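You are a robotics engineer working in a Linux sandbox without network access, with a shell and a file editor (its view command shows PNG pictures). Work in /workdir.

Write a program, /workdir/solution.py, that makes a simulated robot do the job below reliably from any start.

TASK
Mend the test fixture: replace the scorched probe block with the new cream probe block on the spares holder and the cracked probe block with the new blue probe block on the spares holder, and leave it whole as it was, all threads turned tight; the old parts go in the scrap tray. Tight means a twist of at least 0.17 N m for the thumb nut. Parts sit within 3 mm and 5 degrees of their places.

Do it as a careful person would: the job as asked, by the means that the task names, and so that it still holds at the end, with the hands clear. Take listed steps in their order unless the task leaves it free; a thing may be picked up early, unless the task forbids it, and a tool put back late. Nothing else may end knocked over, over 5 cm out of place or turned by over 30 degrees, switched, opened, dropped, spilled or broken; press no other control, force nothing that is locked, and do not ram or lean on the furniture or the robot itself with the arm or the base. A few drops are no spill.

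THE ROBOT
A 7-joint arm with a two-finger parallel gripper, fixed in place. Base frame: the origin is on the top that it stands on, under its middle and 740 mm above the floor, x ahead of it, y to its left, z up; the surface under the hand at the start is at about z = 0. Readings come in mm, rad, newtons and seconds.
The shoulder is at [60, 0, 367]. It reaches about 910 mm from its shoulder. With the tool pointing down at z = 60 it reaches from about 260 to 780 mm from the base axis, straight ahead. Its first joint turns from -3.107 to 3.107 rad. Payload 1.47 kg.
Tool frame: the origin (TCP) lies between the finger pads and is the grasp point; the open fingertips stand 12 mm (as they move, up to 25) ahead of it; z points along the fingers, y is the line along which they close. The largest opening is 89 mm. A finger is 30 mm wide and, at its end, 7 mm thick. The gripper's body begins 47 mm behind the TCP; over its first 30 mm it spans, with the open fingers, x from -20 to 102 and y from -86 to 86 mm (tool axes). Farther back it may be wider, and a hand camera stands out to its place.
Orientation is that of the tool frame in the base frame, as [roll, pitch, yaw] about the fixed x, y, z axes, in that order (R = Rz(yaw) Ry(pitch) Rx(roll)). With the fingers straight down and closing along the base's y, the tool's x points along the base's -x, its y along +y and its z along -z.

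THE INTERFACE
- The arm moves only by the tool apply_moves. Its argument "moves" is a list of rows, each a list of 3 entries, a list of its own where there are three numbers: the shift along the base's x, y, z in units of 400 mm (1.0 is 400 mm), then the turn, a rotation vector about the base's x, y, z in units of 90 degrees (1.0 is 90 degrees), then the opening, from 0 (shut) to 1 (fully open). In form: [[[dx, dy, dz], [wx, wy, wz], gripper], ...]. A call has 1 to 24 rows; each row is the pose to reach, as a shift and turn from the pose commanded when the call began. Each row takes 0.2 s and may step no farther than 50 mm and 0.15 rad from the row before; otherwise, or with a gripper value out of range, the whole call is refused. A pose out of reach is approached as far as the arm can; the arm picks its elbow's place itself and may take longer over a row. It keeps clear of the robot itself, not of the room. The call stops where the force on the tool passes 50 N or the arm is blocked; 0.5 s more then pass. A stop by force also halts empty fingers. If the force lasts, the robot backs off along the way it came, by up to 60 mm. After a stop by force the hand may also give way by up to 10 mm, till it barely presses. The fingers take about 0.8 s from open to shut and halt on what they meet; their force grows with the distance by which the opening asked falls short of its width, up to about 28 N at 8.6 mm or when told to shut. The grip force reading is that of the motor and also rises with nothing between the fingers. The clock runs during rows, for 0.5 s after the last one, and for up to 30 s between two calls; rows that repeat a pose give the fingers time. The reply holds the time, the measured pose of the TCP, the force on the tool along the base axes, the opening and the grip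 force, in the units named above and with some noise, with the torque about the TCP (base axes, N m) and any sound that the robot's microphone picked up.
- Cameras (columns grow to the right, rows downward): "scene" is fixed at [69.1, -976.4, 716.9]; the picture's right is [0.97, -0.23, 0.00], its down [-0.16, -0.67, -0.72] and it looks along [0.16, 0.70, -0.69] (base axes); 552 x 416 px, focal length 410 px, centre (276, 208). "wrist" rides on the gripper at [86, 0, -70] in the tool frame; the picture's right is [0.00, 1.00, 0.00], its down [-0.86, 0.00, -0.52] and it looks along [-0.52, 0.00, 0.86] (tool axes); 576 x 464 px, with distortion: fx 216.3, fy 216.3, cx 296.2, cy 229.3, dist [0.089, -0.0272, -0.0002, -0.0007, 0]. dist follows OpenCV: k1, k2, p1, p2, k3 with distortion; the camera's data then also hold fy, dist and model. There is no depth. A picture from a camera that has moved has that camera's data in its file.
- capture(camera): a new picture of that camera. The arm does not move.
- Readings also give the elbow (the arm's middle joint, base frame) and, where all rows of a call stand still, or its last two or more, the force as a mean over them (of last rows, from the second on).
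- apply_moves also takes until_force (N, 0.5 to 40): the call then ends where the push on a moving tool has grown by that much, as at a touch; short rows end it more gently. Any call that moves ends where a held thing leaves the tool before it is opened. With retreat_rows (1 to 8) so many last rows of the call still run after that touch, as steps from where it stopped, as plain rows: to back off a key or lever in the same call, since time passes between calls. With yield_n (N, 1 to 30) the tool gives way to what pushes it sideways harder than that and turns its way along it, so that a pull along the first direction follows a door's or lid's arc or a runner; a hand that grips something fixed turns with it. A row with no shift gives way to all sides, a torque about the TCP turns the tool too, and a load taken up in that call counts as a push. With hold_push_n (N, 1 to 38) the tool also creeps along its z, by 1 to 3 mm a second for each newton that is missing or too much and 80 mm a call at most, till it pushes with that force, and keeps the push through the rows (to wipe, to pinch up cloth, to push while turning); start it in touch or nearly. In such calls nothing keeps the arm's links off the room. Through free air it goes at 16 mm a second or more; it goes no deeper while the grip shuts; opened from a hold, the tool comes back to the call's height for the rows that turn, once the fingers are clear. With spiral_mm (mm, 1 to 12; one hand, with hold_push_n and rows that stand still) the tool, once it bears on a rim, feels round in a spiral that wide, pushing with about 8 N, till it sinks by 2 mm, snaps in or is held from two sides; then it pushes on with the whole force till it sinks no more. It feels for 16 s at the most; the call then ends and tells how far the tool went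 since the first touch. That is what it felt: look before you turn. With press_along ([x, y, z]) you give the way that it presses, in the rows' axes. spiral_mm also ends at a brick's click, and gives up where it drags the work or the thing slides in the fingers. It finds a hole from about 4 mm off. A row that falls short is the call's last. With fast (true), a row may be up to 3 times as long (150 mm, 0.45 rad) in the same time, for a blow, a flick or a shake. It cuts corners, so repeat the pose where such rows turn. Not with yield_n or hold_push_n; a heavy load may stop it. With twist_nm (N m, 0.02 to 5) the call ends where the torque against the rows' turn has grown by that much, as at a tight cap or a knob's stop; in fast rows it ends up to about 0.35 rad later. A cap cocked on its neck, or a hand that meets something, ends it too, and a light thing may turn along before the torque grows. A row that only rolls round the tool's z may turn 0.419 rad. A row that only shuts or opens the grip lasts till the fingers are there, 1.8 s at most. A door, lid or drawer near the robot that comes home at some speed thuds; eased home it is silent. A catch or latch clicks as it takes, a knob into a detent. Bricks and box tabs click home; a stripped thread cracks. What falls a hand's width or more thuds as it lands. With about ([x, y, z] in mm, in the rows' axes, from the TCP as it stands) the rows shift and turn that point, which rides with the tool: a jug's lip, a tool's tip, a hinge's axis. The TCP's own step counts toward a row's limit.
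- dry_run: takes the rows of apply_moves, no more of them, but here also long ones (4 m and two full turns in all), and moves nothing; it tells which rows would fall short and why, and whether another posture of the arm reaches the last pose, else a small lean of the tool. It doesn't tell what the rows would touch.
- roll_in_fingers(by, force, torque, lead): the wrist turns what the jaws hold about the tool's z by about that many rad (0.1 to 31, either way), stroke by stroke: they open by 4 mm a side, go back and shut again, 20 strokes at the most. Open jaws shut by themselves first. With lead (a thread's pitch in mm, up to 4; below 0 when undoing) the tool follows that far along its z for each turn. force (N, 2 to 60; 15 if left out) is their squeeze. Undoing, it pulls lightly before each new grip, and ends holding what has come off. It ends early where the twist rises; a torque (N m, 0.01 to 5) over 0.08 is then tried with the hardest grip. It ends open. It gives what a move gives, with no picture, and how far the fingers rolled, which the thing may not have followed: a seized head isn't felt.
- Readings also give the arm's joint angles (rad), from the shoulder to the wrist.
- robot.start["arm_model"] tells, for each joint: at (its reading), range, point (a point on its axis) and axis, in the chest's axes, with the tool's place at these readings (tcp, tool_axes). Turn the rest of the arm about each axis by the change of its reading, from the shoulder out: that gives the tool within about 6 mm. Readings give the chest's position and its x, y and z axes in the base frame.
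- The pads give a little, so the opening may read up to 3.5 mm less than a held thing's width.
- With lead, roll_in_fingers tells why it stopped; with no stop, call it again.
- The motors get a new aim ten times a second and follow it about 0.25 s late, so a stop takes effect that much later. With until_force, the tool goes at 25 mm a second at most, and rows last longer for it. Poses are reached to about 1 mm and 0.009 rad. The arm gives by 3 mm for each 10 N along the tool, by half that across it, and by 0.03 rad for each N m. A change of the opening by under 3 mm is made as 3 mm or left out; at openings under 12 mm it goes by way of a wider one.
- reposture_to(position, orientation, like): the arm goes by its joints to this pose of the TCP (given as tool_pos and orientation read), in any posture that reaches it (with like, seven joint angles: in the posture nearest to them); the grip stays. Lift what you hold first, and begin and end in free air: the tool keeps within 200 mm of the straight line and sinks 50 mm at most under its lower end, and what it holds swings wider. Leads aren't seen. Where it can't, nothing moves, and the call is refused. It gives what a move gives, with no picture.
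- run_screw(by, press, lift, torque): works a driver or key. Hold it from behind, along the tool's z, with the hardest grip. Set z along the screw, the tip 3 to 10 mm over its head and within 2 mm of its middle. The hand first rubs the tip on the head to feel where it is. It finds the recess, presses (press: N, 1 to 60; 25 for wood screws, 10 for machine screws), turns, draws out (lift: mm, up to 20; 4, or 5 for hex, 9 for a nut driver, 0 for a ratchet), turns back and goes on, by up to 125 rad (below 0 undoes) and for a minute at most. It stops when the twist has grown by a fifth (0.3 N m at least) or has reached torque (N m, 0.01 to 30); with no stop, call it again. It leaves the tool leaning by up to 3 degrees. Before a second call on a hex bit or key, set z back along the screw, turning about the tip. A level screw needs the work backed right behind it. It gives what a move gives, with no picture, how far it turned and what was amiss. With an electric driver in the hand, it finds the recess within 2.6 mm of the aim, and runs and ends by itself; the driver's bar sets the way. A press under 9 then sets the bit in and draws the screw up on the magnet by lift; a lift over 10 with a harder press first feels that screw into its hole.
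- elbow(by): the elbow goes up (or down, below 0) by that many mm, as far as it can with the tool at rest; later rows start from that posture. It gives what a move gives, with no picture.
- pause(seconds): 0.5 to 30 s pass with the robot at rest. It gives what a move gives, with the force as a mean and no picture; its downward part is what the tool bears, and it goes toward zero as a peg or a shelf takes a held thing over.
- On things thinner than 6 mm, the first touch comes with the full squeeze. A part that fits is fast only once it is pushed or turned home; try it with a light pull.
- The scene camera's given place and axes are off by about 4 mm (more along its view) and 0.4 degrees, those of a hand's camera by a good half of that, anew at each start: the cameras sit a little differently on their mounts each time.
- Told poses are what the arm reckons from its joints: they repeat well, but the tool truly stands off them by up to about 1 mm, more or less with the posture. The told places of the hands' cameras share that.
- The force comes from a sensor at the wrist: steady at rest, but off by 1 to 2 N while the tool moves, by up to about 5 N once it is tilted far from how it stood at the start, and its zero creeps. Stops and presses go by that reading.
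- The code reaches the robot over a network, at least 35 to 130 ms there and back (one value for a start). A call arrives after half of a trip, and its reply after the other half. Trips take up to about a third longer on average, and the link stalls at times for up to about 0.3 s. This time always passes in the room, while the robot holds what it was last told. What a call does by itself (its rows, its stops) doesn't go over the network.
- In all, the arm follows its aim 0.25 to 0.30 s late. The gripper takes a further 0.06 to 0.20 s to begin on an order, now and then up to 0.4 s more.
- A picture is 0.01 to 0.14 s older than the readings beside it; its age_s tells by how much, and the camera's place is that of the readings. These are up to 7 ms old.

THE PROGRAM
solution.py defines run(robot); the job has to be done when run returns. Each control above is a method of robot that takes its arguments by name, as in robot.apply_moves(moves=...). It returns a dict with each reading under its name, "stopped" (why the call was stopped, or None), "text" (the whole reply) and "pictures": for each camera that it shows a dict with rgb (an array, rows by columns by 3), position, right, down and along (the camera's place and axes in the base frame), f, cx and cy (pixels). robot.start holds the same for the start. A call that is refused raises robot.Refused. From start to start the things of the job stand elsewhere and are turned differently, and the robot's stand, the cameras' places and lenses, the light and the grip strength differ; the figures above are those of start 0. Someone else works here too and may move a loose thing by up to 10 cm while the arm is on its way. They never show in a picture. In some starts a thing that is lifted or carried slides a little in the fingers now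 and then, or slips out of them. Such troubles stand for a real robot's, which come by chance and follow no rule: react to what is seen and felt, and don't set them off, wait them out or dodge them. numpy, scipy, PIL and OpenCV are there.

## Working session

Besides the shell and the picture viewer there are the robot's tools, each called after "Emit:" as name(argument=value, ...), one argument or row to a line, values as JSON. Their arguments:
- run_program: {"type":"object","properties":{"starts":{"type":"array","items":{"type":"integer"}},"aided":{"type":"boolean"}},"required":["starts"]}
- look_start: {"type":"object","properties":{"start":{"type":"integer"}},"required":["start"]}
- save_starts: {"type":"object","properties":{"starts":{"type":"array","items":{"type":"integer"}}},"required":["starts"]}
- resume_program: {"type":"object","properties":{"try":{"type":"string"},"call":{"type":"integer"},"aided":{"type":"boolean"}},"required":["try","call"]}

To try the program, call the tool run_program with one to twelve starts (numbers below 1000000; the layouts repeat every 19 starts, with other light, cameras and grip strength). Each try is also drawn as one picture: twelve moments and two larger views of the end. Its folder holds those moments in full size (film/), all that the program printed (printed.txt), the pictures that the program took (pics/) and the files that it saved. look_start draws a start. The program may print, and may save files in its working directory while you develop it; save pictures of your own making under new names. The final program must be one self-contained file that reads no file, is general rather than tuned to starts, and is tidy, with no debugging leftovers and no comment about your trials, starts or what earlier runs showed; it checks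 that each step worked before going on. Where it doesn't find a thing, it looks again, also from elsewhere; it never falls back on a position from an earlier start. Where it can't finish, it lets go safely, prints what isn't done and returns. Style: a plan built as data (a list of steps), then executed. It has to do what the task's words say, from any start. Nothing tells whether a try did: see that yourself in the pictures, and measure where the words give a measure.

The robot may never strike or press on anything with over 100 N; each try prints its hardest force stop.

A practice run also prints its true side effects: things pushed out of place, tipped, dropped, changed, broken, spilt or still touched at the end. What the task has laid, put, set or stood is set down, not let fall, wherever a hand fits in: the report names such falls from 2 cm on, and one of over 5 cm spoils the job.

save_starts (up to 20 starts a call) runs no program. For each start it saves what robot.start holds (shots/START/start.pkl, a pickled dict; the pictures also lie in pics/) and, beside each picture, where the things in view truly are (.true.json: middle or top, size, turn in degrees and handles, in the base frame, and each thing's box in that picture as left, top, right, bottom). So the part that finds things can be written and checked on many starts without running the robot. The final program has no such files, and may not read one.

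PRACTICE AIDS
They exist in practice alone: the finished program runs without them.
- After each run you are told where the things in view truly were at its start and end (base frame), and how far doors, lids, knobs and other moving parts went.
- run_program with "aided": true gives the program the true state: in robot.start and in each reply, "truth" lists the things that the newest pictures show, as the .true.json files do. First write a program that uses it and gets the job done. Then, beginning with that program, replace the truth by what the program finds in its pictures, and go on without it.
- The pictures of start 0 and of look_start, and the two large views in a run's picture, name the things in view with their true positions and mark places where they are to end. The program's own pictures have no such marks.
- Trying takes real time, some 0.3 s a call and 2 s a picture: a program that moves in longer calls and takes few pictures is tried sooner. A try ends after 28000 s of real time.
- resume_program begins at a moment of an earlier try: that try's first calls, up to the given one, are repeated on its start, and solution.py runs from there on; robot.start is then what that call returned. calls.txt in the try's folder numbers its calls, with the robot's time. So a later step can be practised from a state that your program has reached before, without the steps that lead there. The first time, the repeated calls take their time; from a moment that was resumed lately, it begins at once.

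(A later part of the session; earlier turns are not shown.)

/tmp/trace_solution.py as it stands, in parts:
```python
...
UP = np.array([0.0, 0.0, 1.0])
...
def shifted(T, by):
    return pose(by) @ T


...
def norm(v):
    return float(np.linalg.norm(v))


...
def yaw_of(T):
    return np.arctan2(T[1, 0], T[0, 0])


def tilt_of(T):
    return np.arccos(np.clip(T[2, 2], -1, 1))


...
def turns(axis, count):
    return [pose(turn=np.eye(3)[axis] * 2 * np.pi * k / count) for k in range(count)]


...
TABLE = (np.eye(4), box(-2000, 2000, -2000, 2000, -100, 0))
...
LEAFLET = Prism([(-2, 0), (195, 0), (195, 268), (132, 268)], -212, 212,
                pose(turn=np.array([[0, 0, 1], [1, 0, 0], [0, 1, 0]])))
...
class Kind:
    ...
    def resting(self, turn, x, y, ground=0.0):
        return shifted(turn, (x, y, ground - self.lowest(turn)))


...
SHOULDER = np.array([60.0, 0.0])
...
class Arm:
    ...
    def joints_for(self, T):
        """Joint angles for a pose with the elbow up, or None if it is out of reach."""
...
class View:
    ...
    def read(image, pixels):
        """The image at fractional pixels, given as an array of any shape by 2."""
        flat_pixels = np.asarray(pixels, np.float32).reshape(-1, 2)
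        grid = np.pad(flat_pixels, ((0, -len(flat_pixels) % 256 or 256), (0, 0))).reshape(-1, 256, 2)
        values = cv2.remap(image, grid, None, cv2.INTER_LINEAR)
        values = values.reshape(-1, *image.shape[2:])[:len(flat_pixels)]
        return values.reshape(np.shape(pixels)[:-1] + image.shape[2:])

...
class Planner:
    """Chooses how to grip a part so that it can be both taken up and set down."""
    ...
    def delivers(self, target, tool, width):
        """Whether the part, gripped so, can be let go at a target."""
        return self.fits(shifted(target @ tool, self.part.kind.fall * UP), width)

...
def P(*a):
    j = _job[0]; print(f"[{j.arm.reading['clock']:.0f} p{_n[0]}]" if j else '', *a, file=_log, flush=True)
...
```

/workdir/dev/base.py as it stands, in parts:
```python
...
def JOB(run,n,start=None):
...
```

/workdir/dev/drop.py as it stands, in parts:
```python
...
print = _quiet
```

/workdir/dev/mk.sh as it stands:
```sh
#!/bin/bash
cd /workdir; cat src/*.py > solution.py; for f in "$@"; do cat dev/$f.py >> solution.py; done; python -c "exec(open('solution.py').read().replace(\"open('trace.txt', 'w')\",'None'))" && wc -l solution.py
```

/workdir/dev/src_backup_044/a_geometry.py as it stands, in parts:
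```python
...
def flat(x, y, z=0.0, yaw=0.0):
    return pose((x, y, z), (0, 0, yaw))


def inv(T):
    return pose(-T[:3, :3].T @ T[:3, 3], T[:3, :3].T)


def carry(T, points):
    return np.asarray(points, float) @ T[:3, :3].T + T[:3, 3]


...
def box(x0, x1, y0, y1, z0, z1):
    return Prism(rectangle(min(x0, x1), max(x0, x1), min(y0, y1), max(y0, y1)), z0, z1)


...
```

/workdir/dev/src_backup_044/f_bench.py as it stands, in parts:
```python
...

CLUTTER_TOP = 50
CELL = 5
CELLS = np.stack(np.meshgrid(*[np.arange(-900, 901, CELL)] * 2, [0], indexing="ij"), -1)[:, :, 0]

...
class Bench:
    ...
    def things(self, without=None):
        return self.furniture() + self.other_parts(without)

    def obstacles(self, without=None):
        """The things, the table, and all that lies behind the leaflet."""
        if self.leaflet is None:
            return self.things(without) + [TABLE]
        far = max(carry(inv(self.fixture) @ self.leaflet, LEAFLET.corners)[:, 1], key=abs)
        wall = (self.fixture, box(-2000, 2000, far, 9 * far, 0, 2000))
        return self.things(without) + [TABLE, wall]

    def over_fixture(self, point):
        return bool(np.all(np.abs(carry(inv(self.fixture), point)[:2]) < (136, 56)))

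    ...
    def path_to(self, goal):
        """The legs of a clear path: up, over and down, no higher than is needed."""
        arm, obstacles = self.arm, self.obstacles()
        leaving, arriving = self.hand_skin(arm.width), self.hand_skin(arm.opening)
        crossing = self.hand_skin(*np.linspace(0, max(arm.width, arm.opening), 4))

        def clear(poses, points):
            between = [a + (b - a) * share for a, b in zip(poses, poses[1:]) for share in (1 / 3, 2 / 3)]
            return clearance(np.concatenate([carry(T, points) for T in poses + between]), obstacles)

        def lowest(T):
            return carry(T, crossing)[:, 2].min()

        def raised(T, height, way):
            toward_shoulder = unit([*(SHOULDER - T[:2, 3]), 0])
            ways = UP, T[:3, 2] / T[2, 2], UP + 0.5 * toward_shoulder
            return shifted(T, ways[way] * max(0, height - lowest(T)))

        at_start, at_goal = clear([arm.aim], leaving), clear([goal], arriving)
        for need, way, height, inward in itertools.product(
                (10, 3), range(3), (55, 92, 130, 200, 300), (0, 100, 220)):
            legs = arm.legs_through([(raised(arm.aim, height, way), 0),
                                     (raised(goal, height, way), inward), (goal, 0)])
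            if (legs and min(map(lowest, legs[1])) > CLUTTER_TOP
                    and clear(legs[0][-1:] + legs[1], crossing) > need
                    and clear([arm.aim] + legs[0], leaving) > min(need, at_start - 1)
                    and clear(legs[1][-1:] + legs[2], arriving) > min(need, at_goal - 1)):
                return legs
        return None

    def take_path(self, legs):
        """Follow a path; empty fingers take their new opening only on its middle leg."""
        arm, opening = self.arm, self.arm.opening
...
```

View /workdir/pics/a.png

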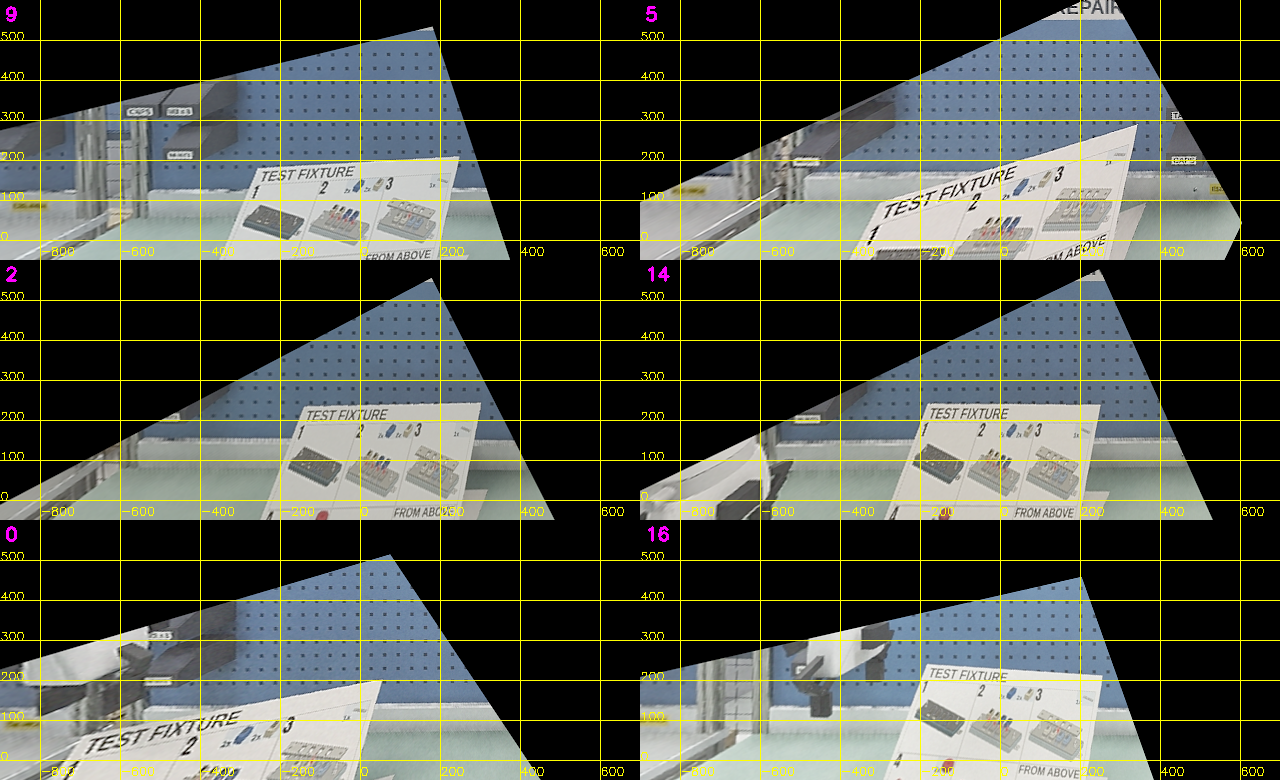

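```bash
cd /workdir; python - <<'E'
p='src/f_bench.py'; s=open(p).read()
old=s[s.index('    def obstacles(self, without=None):'):s.index('    def over_fixture')]
new='''    def obstacles(self, without=None):
        """The things, the table, all that lies behind the leaflet, and the bins on the back wall."""
        if self.leaflet is None:
            return self.things(without) + [TABLE]
        far = max(carry(inv(self.fixture) @ self.leaflet, LEAFLET.corners)[:, 1], key=abs)
        facing = self.fixture @ flat(0, 0, 0, np.pi * (far < 0))
        back = WALL_BINS + [box(-2000, 2000, abs(far), 2000, 0, 2000)]
        return self.things(without) + [TABLE] + [(facing, prism) for prism in back]

'''
s=s.replace(old,new)
s=s.replace('CLUTTER_TOP = 50\n','CLUTTER_TOP = 50\nWALL_BINS = [box(side * 320, side * 2000, 335, 2000, 140, 2000) for side in (-1, 1)]\n')
open(p,'w').write(s)
E
grep -n "def box" -A6 src/*.py; grep -n "def clearance" -A14 src/*.py; grep -n "class Prism" -A40 src/a_geometry.py; grep -n "ended elsewhere" -B4 runs/044_start90/trace.txt | cut -c1-230 | head -60
```

```text
src/a_geometry.py:160:def box(x0, x1, y0, y1, z0, z1):
src/a_geometry.py-161-    return Prism(rectangle(min(x0, x1), max(x0, x1), min(y0, y1), max(y0, y1)), z0, z1)
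src/a_geometry.py-162-
src/a_geometry.py-163-
src/a_geometry.py-164-def skin(prisms, spacing):
src/a_geometry.py-165-    """Points over the prisms' edges and faces, for clearance checks."""
src/a_geometry.py-166-    points = []
src/a_geometry.py:173:def clearance(points, obstacles):
src/a_geometry.py-174-    """The least distance from the points to obstacles given as (pose, prism)."""
src/a_geometry.py-175-    return min(prism.distance(T, points) for T, prism in obstacles)
src/a_geometry.py-176-
src/a_geometry.py-177-
109:class Prism:
110-    """A convex upright prism; with no height, a marking on a surface that faces up."""
111-
112-    def __init__(self, outline, bottom, top, place=np.eye(4)):
113-        outline = np.array(outline, float)
114-        n = len(outline)
115-        along = np.roll(outline, -1, 0) - outline
116-        sides = np.c_[along[:, 1], -along[:, 0], np.zeros(n)]
117-        sides /= np.linalg.norm(sides, axis=1)[:, None]
118-        low, high = np.arange(n), np.arange(n) + n
119-        self.solid = top > bottom
120-        self.corners = carry(place, np.r_[np.c_[outline, np.full(n, bottom)],
121-                                          np.c_[outline, np.full(n, top)]])
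122-        self.normals = np.r_[sides, [UP, -UP]] @ place[:3, :3].T
123-        self.faces = [[i, (i + 1) % n, (i + 1) % n + n, i + n] for i in low] + [high, low]
124-        self.offsets = np.array([m @ self.corners[f[0]] for m, f in zip(self.normals, self.faces)])
125-        self.edges = [(i + n, (i + 1) % n + n, n, i if self.solid else n) for i in low]
126-        if self.solid:
127-            self.edges += [(i, (i + 1) % n, n + 1, i) for i in low]
128-            self.edges += [(i, i + n, i, (i - 1) % n) for i in low]
129-
130-    @functools.cached_property
131-    def wire(self):
132-        return np.r_[self.corners, self.outline_points(20)[0]]
133-
134-    def distance(self, T, points):
135-        """A lower bound of the least distance from the prism at T to the points; below zero inside."""
136-        normals = self.normals @ T[:3, :3].T
137-        return (normals @ points.T - (self.offsets + normals @ T[:3, 3])[:, None]).max(0).min()
138-
139-    def hides(self, points, eye, margin=-0.3):
140-        """Whether the prism, grown by the margin, stands between the points and the eye."""
141-        out = points @ self.normals.T - self.offsets - margin
142-        rate = (eye - points) @ self.normals.T
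143-        t = -out / np.where(np.abs(rate) < 1e-9, 1e-9, rate)
144-        enter = np.where(rate < 0, t, 0).max(1)
145-        leave = np.where(rate >= 0, t, 1).min(1)
146-        return np.maximum(enter, 0) < np.minimum(leave, 1)
147-
148-    def outline_points(self, spacing):
149-        """Points along the edges: place, direction, and the two faces that meet there."""
128-[690 p54] feel True short [-0.2  0.  -0.4] F [0.2, 0.3, -0.3] M [-0.06, 0.01, 0.01]  
129-[690 p55] refit_held d [-0.2 -0.  -0.2] [-0. -0.  0.] share 0.80 kept 0.80 at [-103.2  -75.    36.4] yaw 101.4 tilt 89.9 
130-[690 p55] route stops 0 None 
131-[690 p55] route stops 1 w 44 grasp [18.5 -0.1 19.6] to [-315.3  264.8   11. ] yaw -180.0 tilt 0.0 
132:[695 p55] follow {} it ended elsewhere at [-207.1   18.6  121.9] yaw -37.8 tilt 151.6 w 44.0 
133:[695 p55] Trouble (fit the new cream block): a move did not arrive: it ended elsewhere
--
138-[707 p55] call reposture_to  z 182.5 w 44.0 j [0.867, -0.3, 0.04, 2.929, -1.299, 0.18, 2.779] None {} 
139-[710 p55] call elbow 200 z 152.1 w 44.0 j [-0.335, -0.482, 1.253, 2.923, -1.203, -0.257, 2.845] None {} 
140-[710 p55] route stops 0 None 
141-[710 p57] route stops 1 w 44 grasp [18.5 -0.1 19.6] to [-315.3  264.8   11. ] yaw -180.0 tilt 0.0 
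142:[712 p57] follow {} it ended elsewhere at [-209.4   35.5  147.3] yaw -35.8 tilt 150.0 w 44.0 
143:[712 p57] Trouble (fit the new cream block): a move did not arrive: it ended elsewhere
--
145-[716 p57] call reposture_to  z 178.1 w 44.0 j [0.962, -0.225, 0.03, 2.859, -1.391, 0.251, 2.883] None {} 
146-[719 p57] call elbow 200 z 147.8 w 44.0 j [-0.332, -0.506, 1.389, 2.923, -0.929, -0.215, 2.665] None {} 
147-[719 p57] route stops 0 None 
148-[719 p59] route stops 1 w 44 grasp [18.5 -0.1 19.6] to [-300.3  249.8   11. ] yaw -180.0 tilt 0.0 
149:[721 p59] follow {} it ended elsewhere at [-210.7   40.2  146.1] yaw -35.3 tilt 149.2 w 44.0 
150:[721 p59] Trouble (fit the new cream block): a move did not arrive: it ended elsewhere
--
152-[725 p59] call reposture_to  z 176.2 w 44.0 j [0.99, -0.206, 0.037, 2.843, -1.422, 0.284, 2.925] None {} 
153-[728 p59] call elbow 200 z 145.7 w 44.0 j [-0.316, -0.497, 1.443, 2.934, -0.74, -0.188, 2.52] None {} 
154-[728 p59] route stops 0 None 
155-[728 p61] route stops 1 w 44 grasp [18.5 -0.1 19.6] to [-390.3  249.7   11. ] yaw -90.0 tilt 0.0 
156:[730 p61] follow {} it ended elsewhere at [-213.5   44.3  144.4] yaw -32.6 tilt 149.5 w 44.0 
157:[730 p61] Trouble (fit the new cream block): a move did not arrive: it ended elsewhere
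--
159-[734 p61] call reposture_to  z 173.9 w 44.0 j [1.047, -0.188, -0.021, 2.833, -1.449, 0.274, 2.904] None {} 
160-[738 p61] call elbow 200 z 145.3 w 44.0 j [-0.326, -0.492, 1.461, 2.934, -0.707, -0.204, 2.461] None {} 
161-[738 p61] route stops 0 None 
162-[738 p63] route stops 1 w 44 grasp [18.5 -0.1 19.6] to [-330.3  249.8   11. ] yaw -90.0 tilt 0.0 
163:[740 p63] follow {} it ended elsewhere at [-213.1   44.8  144.7] yaw -32.4 tilt 149.4 w 44.0 
164:[740 p63] Trouble (fit the new cream block): a move did not arrive: it ended elsewhere
--
166-[744 p63] call reposture_to  z 174.5 w 44.0 j [1.045, -0.19, -0.023, 2.833, -1.45, 0.274, 2.902] None {} 
167-[749 p63] call elbow 200 z 144.5 w 44.0 j [2.487, -0.562, -1.466, 2.808, -1.813, 0.782, 3.049] None {} 
168-[749 p63] route stops 0 None 
169-[749 p65] route stops 1 w 44 grasp [18.5 -0.1 19.6] to [-300.3  264.8   11. ] yaw -180.0 tilt 0.0 
170:[752 p65] follow {} it ended elsewhere at [-233.5  124.3  123.5] yaw -25.4 tilt 140.1 w 44.0 
171:[752 p65] Trouble (fit the new cream block): a move did not arrive: it ended elsewhere
```

```bash
cd /workdir; python - <<'E'
p='src/f_bench.py'; s=open(p).read()
s=s.replace('''        """The legs of a clear path: up, over and down, no higher than is needed."""''','''        """The legs of a clear path: up, over and down, no higher than is needed, and in easy reach if it can be."""''')
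s=s.replace('''        at_start, at_goal = clear([arm.aim], leaving), clear([goal], arriving)
''','''        at_start, at_goal, strained = clear([arm.aim], leaving), clear([goal], arriving), None
''')
s=s.replace('''min(need, at_goal - 1)):
                return legs
        return None
''','''min(need, at_goal - 1)):
                if all(arm.joints_for(T) is not None for T in legs[1][2::3]):
                    return legs
                strained = strained or legs
        return strained
''')
open(p,'w').write(s)
E
cat > dev/t33.py <<'E'
exec(open('/workdir/dev/base.py').read())
j,v=JOB('044_start90',55)
tg=j.fixture@flat(-315.3,264.8,11,np.pi)
# the stage pose as the trace had it
pl=Planner(j,j.held)
for T,_ in [(j.held.kind.resting(flat(0,0,0,yaw_of(j.fixture))@sp@rest,*tg[:2,3]),0) for rest in j.held.kind.rests for sp in turns(2,8)]:
    if tilt_of(T)<0.1 and pl.delivers(T,inv(j.in_hand),54):
        t=time.time(); legs=j.path_to(shifted(T,20*UP)@inv(j.in_hand))
        print(round(np.degrees(yaw_of(inv(j.fixture)@T))),round(time.time()-t,2), None if legs is None else [[(round(norm(P[:2,3]-SHOULDER)),round(P[2,3]),j.arm.joints_for(P) is not None) for P in legs[1][::2]]])
E
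python dev/t33.py; cat dev/drop.py | head -50; cat dev/sum.sh
```

```text
-180 1.98 None
-90 0.1 [[(333, 122, True), (322, 122, True), (314, 122, True), (309, 122, True), (309, 122, True), (314, 122, True), (325, 122, True), (341, 122, True), (363, 122, True), (390, 122, True), (421, 122, True), (456, 122, True), (493, 123, True)]]


# ---- development: let parts go at random moments, to exercise the recovery
_drop = dict(rng=None, n={})
_follow = Arm.follow
_SALT = 0
def _dropping(s, poses, **k):
    j = _job[0]
    if _drop['rng'] is None: _drop['rng'] = np.random.default_rng(_SALT + int(abs(s.robot.start['pictures']['scene']['rgb'].astype(int).sum())))
    rng = _drop['rng']
    if j is not None and j.held and gap(s.aim, poses[-1]) > 8:
        name = [n for n, p in j.parts.items() if p is j.held][0]
        if _drop['n'].get(name, 0) < 1 and rng.random() < (0.3 if 'nut' in name else 0.22) * (1 if len(poses) > 4 and not k else 0.25):
            _drop['n'][name] = 1
            m = int(rng.integers(len(poses))) + 1
            r = _follow(s, poses[:m], **k)
            o = s.opening; s.opening = s.width + 5
            _follow(s, [s.aim] * 3); s.opening = o; _follow(s, [s.aim] * 4); s.resync()
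            P('DROP', name, 'at', D(s.tool @ j.in_hand), 'w', s.width)
            return 'stopped: the held thing left the tool'
    return _follow(s, poses, **k)
Arm.follow = _dropping
def _quiet(*a, **k):
    if k: return _print(*a, **k)
    if not str(a[0]).startswith(('Done', 'Trouble')): _print(*a)
    P(*a)
print = _quiet
#!/bin/bash
# sum.sh NNN : drops, finds and troubles of all starts of a run
for r in /workdir/runs/$1_*; do echo "== $(basename $r)"; grep "DROP\|Trouble\|Not done\|Traceback\|Error" $r/trace.txt | grep -v "left the tool$" | sed 's/Trouble (\([a-z]* \)the /(\1/; s/^\[[0-9]* /[/; s/; the commanded pose.*//' | cut -c1-${2:-125} | uniq -c -f1 | sed 's/^ *1 //; s/^ *//'; done
```

```bash
cd /workdir; sed -i 's/335, 2000, 140, 2000) for side/335, 2000, CLUTTER_TOP, 2000) for side/' src/f_bench.py; python dev/t33.py; dev/mk.sh trace drop; awk 'length>120' src/*.py
```

```text
-90 0.1 [[(333, 122, True), (322, 122, True), (314, 122, True), (309, 122, True), (309, 122, True), (314, 122, True), (325, 122, True), (341, 122, True), (363, 122, True), (390, 122, True), (421, 122, True), (456, 122, True), (493, 123, True)]]
1949 solution.py
```

Emit:
run_program(
  starts=[90,75,78,88,94,1006,4,100],
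  aided=true,
)

```text
start 90: the program ran to its end; ended at 1539 s after 649 calls; force stops 0; side effects: none; picture: runs/051_start90/film.png
truly, at the start (base frame, mm): cream probe block middle [390.0, 260.0, 51.0], turned 0.0 degrees; cream probe block middle [316.0, 98.0, 17.0], turned 129.0 degrees; blue probe block middle [185.0, 359.0, 17.0], turned 131.0 degrees; blue probe block middle [510.0, 260.0, 51.0], turned 0.0 degrees; guide plate middle [450.0, 260.0, 60.0], turned 0.0 degrees; thumb nut middle [338.0, 260.0, 72.0], turned 0.0 degrees; thumb nut middle [562.0, 260.0, 72.0], turned 0.0 degrees; scorched probe block middle [430.0, 260.0, 51.0], turned 0.0 degrees; cracked probe block middle [470.0, 260.0, 51.0], turned 0.0 degrees; scrap top [720.0, 260.0, 4.0], turned 0.0 degrees; scrap tray middle [720.0, 260.0, 18.0], turned 0.0 degrees
truly, at the end (base frame, mm): cream probe block middle [390.0, 260.0, 51.0], turned 0.0 degrees; cream probe block middle [430.0, 260.0, 51.0], turned 0.0 degrees; blue probe block middle [470.0, 260.0, 51.0], turned 0.0 degrees; blue probe block middle [510.0, 260.0, 51.0], turned 0.0 degrees; guide plate middle [451.0, 260.0, 60.0], turned 0.0 degrees; thumb nut middle [338.0, 260.0, 72.0], turned 172.0 degrees; thumb nut middle [562.0, 260.0, 72.0], turned 20.0 degrees; scorched probe block middle [696.0, 261.0, 21.0], turned 3.0 degrees; cracked probe block middle [751.0, 261.0, 15.0], turned -25.0 degrees; scrap top [720.0, 260.0, 4.0], turned 0.0 degrees; scrap tray middle [720.0, 260.0, 18.0], turned 0.0 degrees; spares holder middle [185.0, 260.0, 6.0], turned 0.0 degrees; leaflet middle [505.0, 551.0, 133.0], turned -1.0 degrees
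The fixture is mended.
clock 1538.7 pictures 119

start 75: the program ran to its end; ended at 1469 s after 584 calls; force stops 0; side effects: none; picture: runs/051_start75/film.png
truly, at the start (base frame, mm): cream probe block middle [310.0, -440.0, 51.0], turned -90.0 degrees; cream probe block middle [361.0, -265.0, 11.0], turned 61.0 degrees; blue probe block middle [425.0, -147.0, 17.0], turned -110.0 degrees; blue probe block middle [310.0, -560.0, 51.0], turned -90.0 degrees; guide plate middle [310.0, -500.0, 60.0], turned -90.0 degrees; thumb nut middle [310.0, -388.0, 72.0], turned -90.0 degrees; thumb nut middle [310.0, -612.0, 72.0], turned -90.0 degrees; scorched probe block middle [310.0, -480.0, 51.0], turned -90.0 degrees; cracked probe block middle [310.0, -520.0, 51.0], turned -90.0 degrees; scrap top [310.0, -770.0, 4.0], turned -90.0 degrees; leaflet middle [559.0, -451.0, 133.0], turned -100.0 degrees; spares holder middle [284.0, -246.0, 6.0], turned -80.0 degrees
truly, at the end (base frame, mm): cream probe block middle [310.0, -440.0, 51.0], turned -90.0 degrees; cream probe block middle [310.0, -480.0, 51.0], turned -90.0 degrees; blue probe block middle [310.0, -520.0, 51.0], turned -90.0 degrees; blue probe block middle [310.0, -560.0, 51.0], turned -90.0 degrees; guide plate middle [310.0, -501.0, 60.0], turned -90.0 degrees; thumb nut middle [310.0, -388.0, 72.0], turned -175.0 degrees; thumb nut middle [310.0, -612.0, 72.0], turned -116.0 degrees; scorched probe block middle [310.0, -799.0, 21.0], turned -90.0 degrees; cracked probe block middle [311.0, -747.0, 21.0], turned -90.0 degrees; scrap top [310.0, -770.0, 4.0], turned -90.0 degrees; scrap tray middle [310.0, -770.0, 18.0], turned -90.0 degrees; leaflet middle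 [559.0, -451.0, 133.0], turned -100.0 degrees; spares holder middle [284.0, -246.0, 6.0], turned -80.0 degrees
The fixture is mended.
clock 1469.0 pictures 103

start 78: the program ran to its end; ended at 1486 s after 649 calls; force stops 0; side effects: none; picture: runs/051_start78/film.png
truly, at the start (base frame, mm): cream probe block middle [389.0, 50.0, 51.0], turned -45.0 degrees; cream probe block middle [269.0, 156.0, 19.0], turned 1.0 degrees; blue probe block middle [190.0, 34.0, 23.0], turned -34.0 degrees; blue probe block middle [474.0, -35.0, 51.0], turned -45.0 degrees; guide plate middle [431.0, 7.0, 60.0], turned -45.0 degrees; thumb nut middle [352.0, 86.0, 72.0], turned -45.0 degrees; thumb nut middle [511.0, -72.0, 72.0], turned -45.0 degrees; scorched probe block middle [417.0, 21.0, 51.0], turned -45.0 degrees; cracked probe block middle [445.0, -7.0, 51.0], turned -45.0 degrees; scrap top [622.0, -184.0, 4.0], turned -45.0 degrees; torch middle [537.0, -424.0, 22.0], turned -58.0 degrees; scrap tray middle [622.0, -184.0, 18.0], turned -45.0 degrees
truly, at the end (base frame, mm): cream probe block middle [389.0, 50.0, 51.0], turned -45.0 degrees; cream probe block middle [417.0, 21.0, 51.0], turned -45.0 degrees; blue probe block middle [445.0, -7.0, 51.0], turned -46.0 degrees; blue probe block middle [474.0, -35.0, 51.0], turned -45.0 degrees; guide plate middle [432.0, 7.0, 60.0], turned -45.0 degrees; thumb nut middle [352.0, 86.0, 72.0], turned -164.0 degrees; thumb nut middle [511.0, -72.0, 72.0], turned -121.0 degrees; scorched probe block middle [652.0, -212.0, 21.0], turned -35.0 degrees; cracked probe block middle [632.0, -182.0, 15.0], turned 127.0 degrees; scrap top [622.0, -184.0, 4.0], turned -45.0 degrees; spares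 holder middle [221.0, 100.0, 6.0], turned -74.0 degrees; scrap tray middle [622.0, -184.0, 18.0], turned -45.0 degrees; leaflet middle [715.0, 139.0, 133.0], turned -43.0 degrees
The fixture is mended.
clock 1486.3 pictures 117

start 88: the program ran to its end; ended at 1408 s after 586 calls; force stops 0; side effects: none; picture: runs/051_start88/film.png
truly, at the start (base frame, mm): cream probe block middle [310.0, -340.0, 51.0], turned -90.0 degrees; cream probe block middle [205.0, -176.0, 17.0], turned 172.0 degrees; blue probe block middle [420.0, -221.0, 17.0], turned -17.0 degrees; blue probe block middle [310.0, -460.0, 51.0], turned -90.0 degrees; guide plate middle [310.0, -400.0, 60.0], turned -90.0 degrees; thumb nut middle [310.0, -288.0, 72.0], turned -90.0 degrees; thumb nut middle [310.0, -512.0, 72.0], turned -90.0 degrees; scorched probe block middle [310.0, -380.0, 51.0], turned -90.0 degrees; cracked probe block middle [310.0, -420.0, 51.0], turned -90.0 degrees; scrap top [310.0, -670.0, 4.0], turned -90.0 degrees
truly, at the end (base frame, mm): cream probe block middle [310.0, -340.0, 51.0], turned -90.0 degrees; cream probe block middle [310.0, -380.0, 51.0], turned -90.0 degrees; blue probe block middle [310.0, -420.0, 51.0], turned -90.0 degrees; blue probe block middle [310.0, -460.0, 51.0], turned -90.0 degrees; guide plate middle [311.0, -401.0, 60.0], turned -90.0 degrees; thumb nut middle [310.0, -288.0, 72.0], turned -133.0 degrees; thumb nut middle [310.0, -512.0, 72.0], turned -166.0 degrees; scorched probe block middle [311.0, -646.0, 21.0], turned -90.0 degrees; cracked probe block middle [310.0, -695.0, 21.0], turned -89.0 degrees; scrap top [310.0, -670.0, 4.0], turned -90.0 degrees; scrap tray middle [310.0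, -670.0, 18.0], turned -90.0 degrees; spares holder middle [310.0, -135.0, 6.0], turned -90.0 degrees
The fixture is mended.
clock 1407.5 pictures 105

start 94: the program ran to its end; ended at 1463 s after 572 calls; force stops 0; side effects: none; picture: runs/051_start94/film.png
truly, at the start (base frame, mm): cream probe block middle [310.0, -440.0, 51.0], turned -90.0 degrees; cream probe block middle [361.0, -265.0, 11.0], turned 61.0 degrees; blue probe block middle [425.0, -147.0, 17.0], turned -110.0 degrees; blue probe block middle [310.0, -560.0, 51.0], turned -90.0 degrees; guide plate middle [310.0, -500.0, 60.0], turned -90.0 degrees; thumb nut middle [310.0, -388.0, 72.0], turned -90.0 degrees; thumb nut middle [310.0, -612.0, 72.0], turned -90.0 degrees; scorched probe block middle [310.0, -480.0, 51.0], turned -90.0 degrees; cracked probe block middle [310.0, -520.0, 51.0], turned -90.0 degrees; scrap top [310.0, -770.0, 4.0], turned -90.0 degrees; spares holder middle [284.0, -246.0, 6.0], turned -80.0 degrees; leaflet middle [559.0, -451.0, 133.0], turned -100.0 degrees
truly, at the end (base frame, mm): cream probe block middle [310.0, -440.0, 51.0], turned -90.0 degrees; cream probe block middle [310.0, -480.0, 51.0], turned -90.0 degrees; blue probe block middle [310.0, -520.0, 51.0], turned -90.0 degrees; blue probe block middle [310.0, -560.0, 51.0], turned -90.0 degrees; guide plate middle [310.0, -500.0, 60.0], turned -90.0 degrees; thumb nut middle [310.0, -388.0, 72.0], turned -83.0 degrees; thumb nut middle [310.0, -612.0, 72.0], turned -121.0 degrees; scorched probe block middle [309.0, -747.0, 21.0], turned -90.0 degrees; cracked probe block middle [311.0, -796.0, 21.0], turned -90.0 degrees; scrap top [310.0, -770.0, 4.0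], turned -90.0 degrees; spares holder middle [284.0, -246.0, 6.0], turned -80.0 degrees; leaflet middle [559.0, -451.0, 133.0], turned -100.0 degrees; scrap tray middle [310.0, -770.0, 18.0], turned -90.0 degrees
The fixture is mended.
clock 1463.3 pictures 102

start 1006: the program ran to its end; ended at 2106 s after 941 calls; force stops 0; side effects: tf cracked was dropped, not set down; picture: runs/051_start1006/film.png
truly, at the start (base frame, mm): cream probe block middle [310.0, -440.0, 51.0], turned -90.0 degrees; cream probe block middle [361.0, -265.0, 11.0], turned 61.0 degrees; blue probe block middle [425.0, -147.0, 17.0], turned -110.0 degrees; blue probe block middle [310.0, -560.0, 51.0], turned -90.0 degrees; guide plate middle [310.0, -500.0, 60.0], turned -90.0 degrees; thumb nut middle [310.0, -388.0, 72.0], turned -90.0 degrees; thumb nut middle [310.0, -612.0, 72.0], turned -90.0 degrees; scorched probe block middle [310.0, -480.0, 51.0], turned -90.0 degrees; cracked probe block middle [310.0, -520.0, 51.0], turned -90.0 degrees; scrap top [310.0, -770.0, 4.0], turned -90.0 degrees; spares holder middle [284.0, -246.0, 6.0], turned -80.0 degrees; leaflet middle [559.0, -451.0, 133.0], turned -100.0 degrees
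truly, at the end (base frame, mm): cream probe block middle [310.0, -440.0, 51.0], turned -90.0 degrees; cream probe block middle [310.0, -480.0, 51.0], turned -90.0 degrees; blue probe block middle [310.0, -520.0, 51.0], turned -91.0 degrees; blue probe block middle [309.0, -560.0, 51.0], turned -90.0 degrees; guide plate middle [310.0, -501.0, 60.0], turned -90.0 degrees; thumb nut middle [310.0, -388.0, 72.0], turned -135.0 degrees; thumb nut middle [310.0, -612.0, 72.0], turned 18.0 degrees; scorched probe block middle [310.0, -749.0, 15.0], turned 124.0 degrees; cracked probe block middle [337.0, -768.0, 21.0], turned -54.0 degrees; scrap top [310.0, -770.0, 4.0], turned -90.0 degrees; scrap tray middle [310.0, -770.0, 18.0], turned -90.0 degrees; leaflet middle [559.0, -451.0, 133.0], turned -100.0 degrees; spares holder middle [284.0, -246.0, 6.0], turned -80.0 degrees
The fixture is mended.
clock 2106.1 pictures 181

start 4: the program ran to its end; ended at 3524 s after 1995 calls; force stops 0; side effects: none; picture: runs/051_start4/film.png
truly, at the start (base frame, mm): cream probe block middle [190.0, 440.0, 51.0], turned 90.0 degrees; cream probe block middle [76.0, 286.0, 17.0], turned 172.0 degrees; blue probe block middle [316.0, 218.0, 21.0], turned 72.0 degrees; blue probe block middle [190.0, 560.0, 51.0], turned 90.0 degrees; guide plate middle [190.0, 500.0, 60.0], turned 90.0 degrees; thumb nut middle [190.0, 388.0, 72.0], turned 90.0 degrees; thumb nut middle [190.0, 612.0, 72.0], turned 90.0 degrees; scorched probe block middle [190.0, 480.0, 51.0], turned 90.0 degrees; cracked probe block middle [190.0, 520.0, 51.0], turned 90.0 degrees; scrap top [190.0, 770.0, 4.0], turned 90.0 degrees; leaflet middle [-86.0, 567.0, 133.0],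 turned 72.0 degrees
truly, at the end (base frame, mm): cream probe block middle [190.0, 440.0, 51.0], turned 90.0 degrees; cream probe block middle [129.0, 209.0, 17.0], turned 171.0 degrees; blue probe block middle [316.0, 218.0, 21.0], turned 72.0 degrees; blue probe block middle [190.0, 560.0, 51.0], turned 90.0 degrees; guide plate middle [421.0, 481.0, 4.0], turned 90.0 degrees; thumb nut middle [316.0, 390.0, 8.0], turned 85.0 degrees; thumb nut middle [316.0, 557.0, 8.0], turned 87.0 degrees; scorched probe block middle [205.0, 780.0, 15.0], turned -60.0 degrees; cracked probe block middle [190.0, 520.0, 51.0], turned 90.0 degrees; scrap top [190.0, 770.0, 4.0], turned 90.0 degrees; spares holder middle [253.0, 257.0, 6.0], turned 91.0 degrees; scrap tray middle [190.0, 770.0, 18.0], turned 90.0 degrees; leaflet middle [-86.0, 567.0, 133.0], turned 72.0 degrees
Not done: fit the new cream block; put the cracked block in the scrap tray; fit the new blue block; put the guide plate back; screw the first thumb nut tight; screw the second thumb nut tight; check that the scorched block lies in the tray; check that the cracked block lies in the tray; take the hand away
clock 3524.1 pictures 576

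start 100: the program ran to its end; ended at 1364 s after 549 calls; force stops 0; side effects: none; picture: runs/051_start100/film.png
truly, at the start (base frame, mm): cream probe block middle [424.0, 14.0, 51.0], turned -45.0 degrees; cream probe block middle [367.0, 212.0, 17.0], turned -121.0 degrees; blue probe block middle [497.0, 48.0, 17.0], turned -161.0 degrees; blue probe block middle [509.0, -71.0, 51.0], turned -45.0 degrees; guide plate middle [467.0, -28.0, 60.0], turned -45.0 degrees; thumb nut middle [387.0, 51.0, 72.0], turned -45.0 degrees; thumb nut middle [546.0, -107.0, 72.0], turned -45.0 degrees; scorched probe block middle [453.0, -14.0, 51.0], turned -45.0 degrees; cracked probe block middle [481.0, -42.0, 51.0], turned -45.0 degrees; scrap top [658.0, -219.0, 4.0], turned -45.0 degrees; spares holder middle [279.0, 159.0, 6.0], turned -45.0 degrees; leaflet middle [759.0, 72.0, 133.0], turned -27.0 degrees
truly, at the end (base frame, mm): cream probe block middle [424.0, 14.0, 51.0], turned -45.0 degrees; cream probe block middle [453.0, -14.0, 51.0], turned -45.0 degrees; blue probe block middle [481.0, -43.0, 51.0], turned -45.0 degrees; blue probe block middle [509.0, -71.0, 51.0], turned -45.0 degrees; guide plate middle [467.0, -29.0, 60.0], turned -45.0 degrees; thumb nut middle [387.0, 51.0, 72.0], turned -73.0 degrees; thumb nut middle [546.0, -107.0, 72.0], turned -63.0 degrees; scorched probe block middle [675.0, -238.0, 21.0], turned -44.0 degrees; cracked probe block middle [642.0, -202.0, 21.0], turned -45.0 degrees; scrap top [658.0, -219.0, 4.0], turned -45.0 degrees; spares holder middle [279.0, 159.0, 6.0], turned -45.0 degrees; leaflet middle [759.0, 73.0, 133.0], turned -27.0 degrees; scrap tray middle [658.0,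 -219.0, 18.0], turned -45.0 degrees
The fixture is mended.
clock 1363.5 pictures 100
```

```bash
cd /workdir; dev/sum.sh 051 150 | sed -n '/start1006/,/start75/p' | head -80; grep -n "fit the new cream" runs/051_start4/trace.txt | head -3; grep -n "Done: put the scorched" -A40 runs/051_start4/trace.txt | cut -c1-200
```

```text
== 051_start1006
[p27] (lay second thumb nut aside): a move did not arrive: stopped in row 19: the held thing left the tool
[p43] DROP scorched block at [ 70.9  10.2 104.2] yaw -0.2 tilt 7.3 w 34.1
2 [p64] (put scorched block in the scrap tray): no grip suits the part
[p108] DROP new cream block at [-230.3   46.8   33.4] yaw -120.3 tilt 90.0 w 34.1
[p108] (fit new cream block): the part left the fingers
[p117] (fit new cream block): the part is not where it was expected
[p126] (fit new cream block): row 1 steps farther than a row can; nothing moved
[p126] (fit new cream block): a move did not arrive: it ended elsewhere
[p128] (fit new cream block): a move did not arrive: stopped in row 15: the held thing left the tool
[p140] DROP cracked block at [294.   -0.7 103.2] yaw -0.2 tilt 0.3 w 34.1
[p153] DROP plate at [  85.2 -143.7   96. ] yaw -0.0 tilt 0.1 w 39.5
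[p159] (put guide plate back): a move did not arrive: stopped in row 3: the held thing left the tool
[p168] DROP first nut at [-110.2 -128.6   13.1] yaw 90.3 tilt 0.0 w 23.7
[p168] (screw first thumb nut tight): the part left the fingers
== 051_start4
9 [p32] (find new cream block): the part is nowhere to be seen
[p225] DROP scorched block at [245.1  -1.9 102.8] yaw -0.2 tilt 0.1 w 33.9
[p232] (fit new cream block): no grip suits the part
10 [p272] (fit new cream block): the part is nowhere to be seen
[p575] (fit new cream block): the fingers did not close on the part
[p576] Not done: fit the new cream block; put the cracked block in the scrap tray; fit the new blue block; put the guide plate back; screw the first t
== 051_start75
162:[1343 p232] Trouble (fit the new cream block): no grip suits the part
182:[1614 p272] Trouble (fit the new cream block): the part is nowhere to be seen
195:[1811 p304] Trouble (fit the new cream block): the part is nowhere to be seen
156:[1343 p230] Done: put the scorched block in the scrap tray
157-[1343 p230] route stops 0 None 
158-[1343 p232] route stops 3 None 
159-[1343 p232] route stops 3 None 
160-[1343 p232] route stops 3 None 
161-[1343 p232] route stops 3 None 
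162-[1343 p232] Trouble (fit the new cream block): no grip suits the part
163-[1352 p232] call pause  z 150.4 w 88.7 j [1.571, 1.068, -0.246, 0.934, 0.232, 1.164, 0.311] None {} 
164-[1368 p234] result cream n2 s6 [-277.4   58.7   24.7] yaw -9.8 tilt 96.3 share 0.43 lead 0.04 (3.0s)
165-[1378 p234] call reposture_to  z 192.0 w 88.7 j [1.293, -0.204, -0.01, 2.655, 0.007, 0.991, 1.806] None {} 
166-[1406 p241] result cream n2 s6 [-279.9   58.8   18.7] yaw -9.4 tilt 83.4 share 0.00 lead 0.02 (2.7s)
167-[1440 p245] call reposture_to  z 147.0 w 88.7 j [1.328, 0.358, 0.0, 2.147, 0.0, 0.637, 2.37] None {} 
168-[1454 p248] result cream n2 s12 [-26.7 -10.1  63.6] yaw -78.0 tilt 35.3 share 0.43 lead 0.00 (3.1s)
169-[1463 p248] call reposture_to  z 145.8 w 88.7 j [1.196, 0.424, 0.044, 2.044, -0.03, 0.675, -1.881] None {} 
170-[1465 p249] result cream n3 s13 [-28.5 -10.1  52.5] yaw -69.8 tilt 32.1 share 0.38 lead 0.00 (4.7s)
171-[1482 p249] call reposture_to  z 206.0 w 88.7 j [1.356, 0.274, -0.03, 2.065, 0.014, 0.806, 2.89] None {} 
172-[1490 p251] result cream n4 s14 [-26.2  -8.6  59.3] yaw -29.2 tilt 67.3 share 0.38 lead 0.02 (5.9s)
173-[1501 p252] result cream n4 s9 [-29.2  -8.   54. ] yaw -84.5 tilt 41.0 share 0.40 lead 0.09 (5.4s)
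174-[1513 p252] call reposture_to  z 208.3 w 88.7 j [1.23, 0.236, 0.0, 2.11, 0.0, 0.796, -1.384] None {} 
175-[1516 p253] result cream n4 s10 [-31.9   1.   59.4] yaw -168.4 tilt 92.0 share 0.39 lead 0.01 (5.6s)
176-[1554 p267] result cream n2 s12 [-26.7  -4.7  58.2] yaw -18.2 tilt 65.8 share 0.41 lead 0.02 (3.2s)
177-[1562 p268] result cream n3 s13 [-31.5   1.8  57.5] yaw -103.0 tilt 20.6 share 0.40 lead 0.05 (4.6s)
178-[1578 p269] result cream n4 s14 [-27.9  -5.2  57.7] yaw -94.0 tilt 56.7 share 0.40 lead 0.00 (6.2s)
179-[1590 p270] result cream n4 s15 [-28.   -5.2  58.3] yaw -92.3 tilt 55.8 share 0.39 lead 0.01 (6.3s)
180-[1602 p271] result cream n4 s16 [-28.4  -4.5  58.2] yaw 90.9 tilt 50.8 share 0.35 lead 0.01 (6.3s)
181-[1614 p272] result cream n4 s17 [-29.   -3.3  58.2] yaw 84.5 tilt 49.7 share 0.39 lead 0.01 (6.3s)
182-[1614 p272] Trouble (fit the new cream block): the part is nowhere to be seen
183-[1623 p272] call pause  z 115.9 w 88.7 j [1.717, 0.503, -0.396, 2.084, 0.328, 0.614, 1.621] None {} 
184-[1627 p272] call pause  z 145.0 w 88.7 j [1.738, 0.436, -0.424, 2.082, 0.281, 0.677, 1.655] None {} 
185-[1645 p274] result cream n2 s6 [-268.3   54.9   23.9] yaw -107.6 tilt 124.1 share 0.37 lead 0.06 (2.6s)
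186-[1659 p275] call reposture_to  z 185.2 w 88.7 j [1.3, -0.571, -0.01, 3.005, -0.014, 0.707, 1.829] None {} 
187-[1677 p281] result cream n2 s12 [-33.4  -1.   65.1] yaw -85.2 tilt 18.2 share 0.35 lead 0.03 (3.0s)
188-[1687 p281] call reposture_to  z 207.0 w 88.7 j [1.258, 0.351, 0.042, 1.95, -0.021, 0.84, -2.878] None {} 
189-[1690 p282] result cream n3 s13 [-33.3  -1.2  65. ] yaw -85.0 tilt 17.5 share 0.34 lead 0.03 (4.5s)
190-[1704 p282] call reposture_to  z 151.9 w 88.7 j [1.295, 0.553, 0.024, 1.773, -0.016, 1.117, 0.278] None {} 
191-[1721 p286] result cream n2 s12 [-40.2 -11.3  56.5] yaw -91.6 tilt 25.4 share 0.42 lead 0.00 (2.8s)
192-[1735 p286] call reposture_to  z 145.8 w 88.7 j [1.183, 0.442, 0.054, 2.019, -0.042, 0.682, -2.402] None {} 
193-[1750 p287] call reposture_to  z 205.7 w 88.7 j [1.286, 0.098, 0.01, 2.429, -0.009, 0.314, 2.354] None {} 
194-[1776 p293] result cream n2 s6 [-279.2   61.4   20.9] yaw -9.4 tilt 91.4 share 0.44 lead 0.03 (2.5s)
195-[1811 p304] Trouble (fit the new cream block): the part is nowhere to be seen
196-[1813 p304] call pause  z 279.9 w 88.7 j [1.609, 0.672, -0.045, 1.229, 0.028, 1.241, 1.564] None {} 
```

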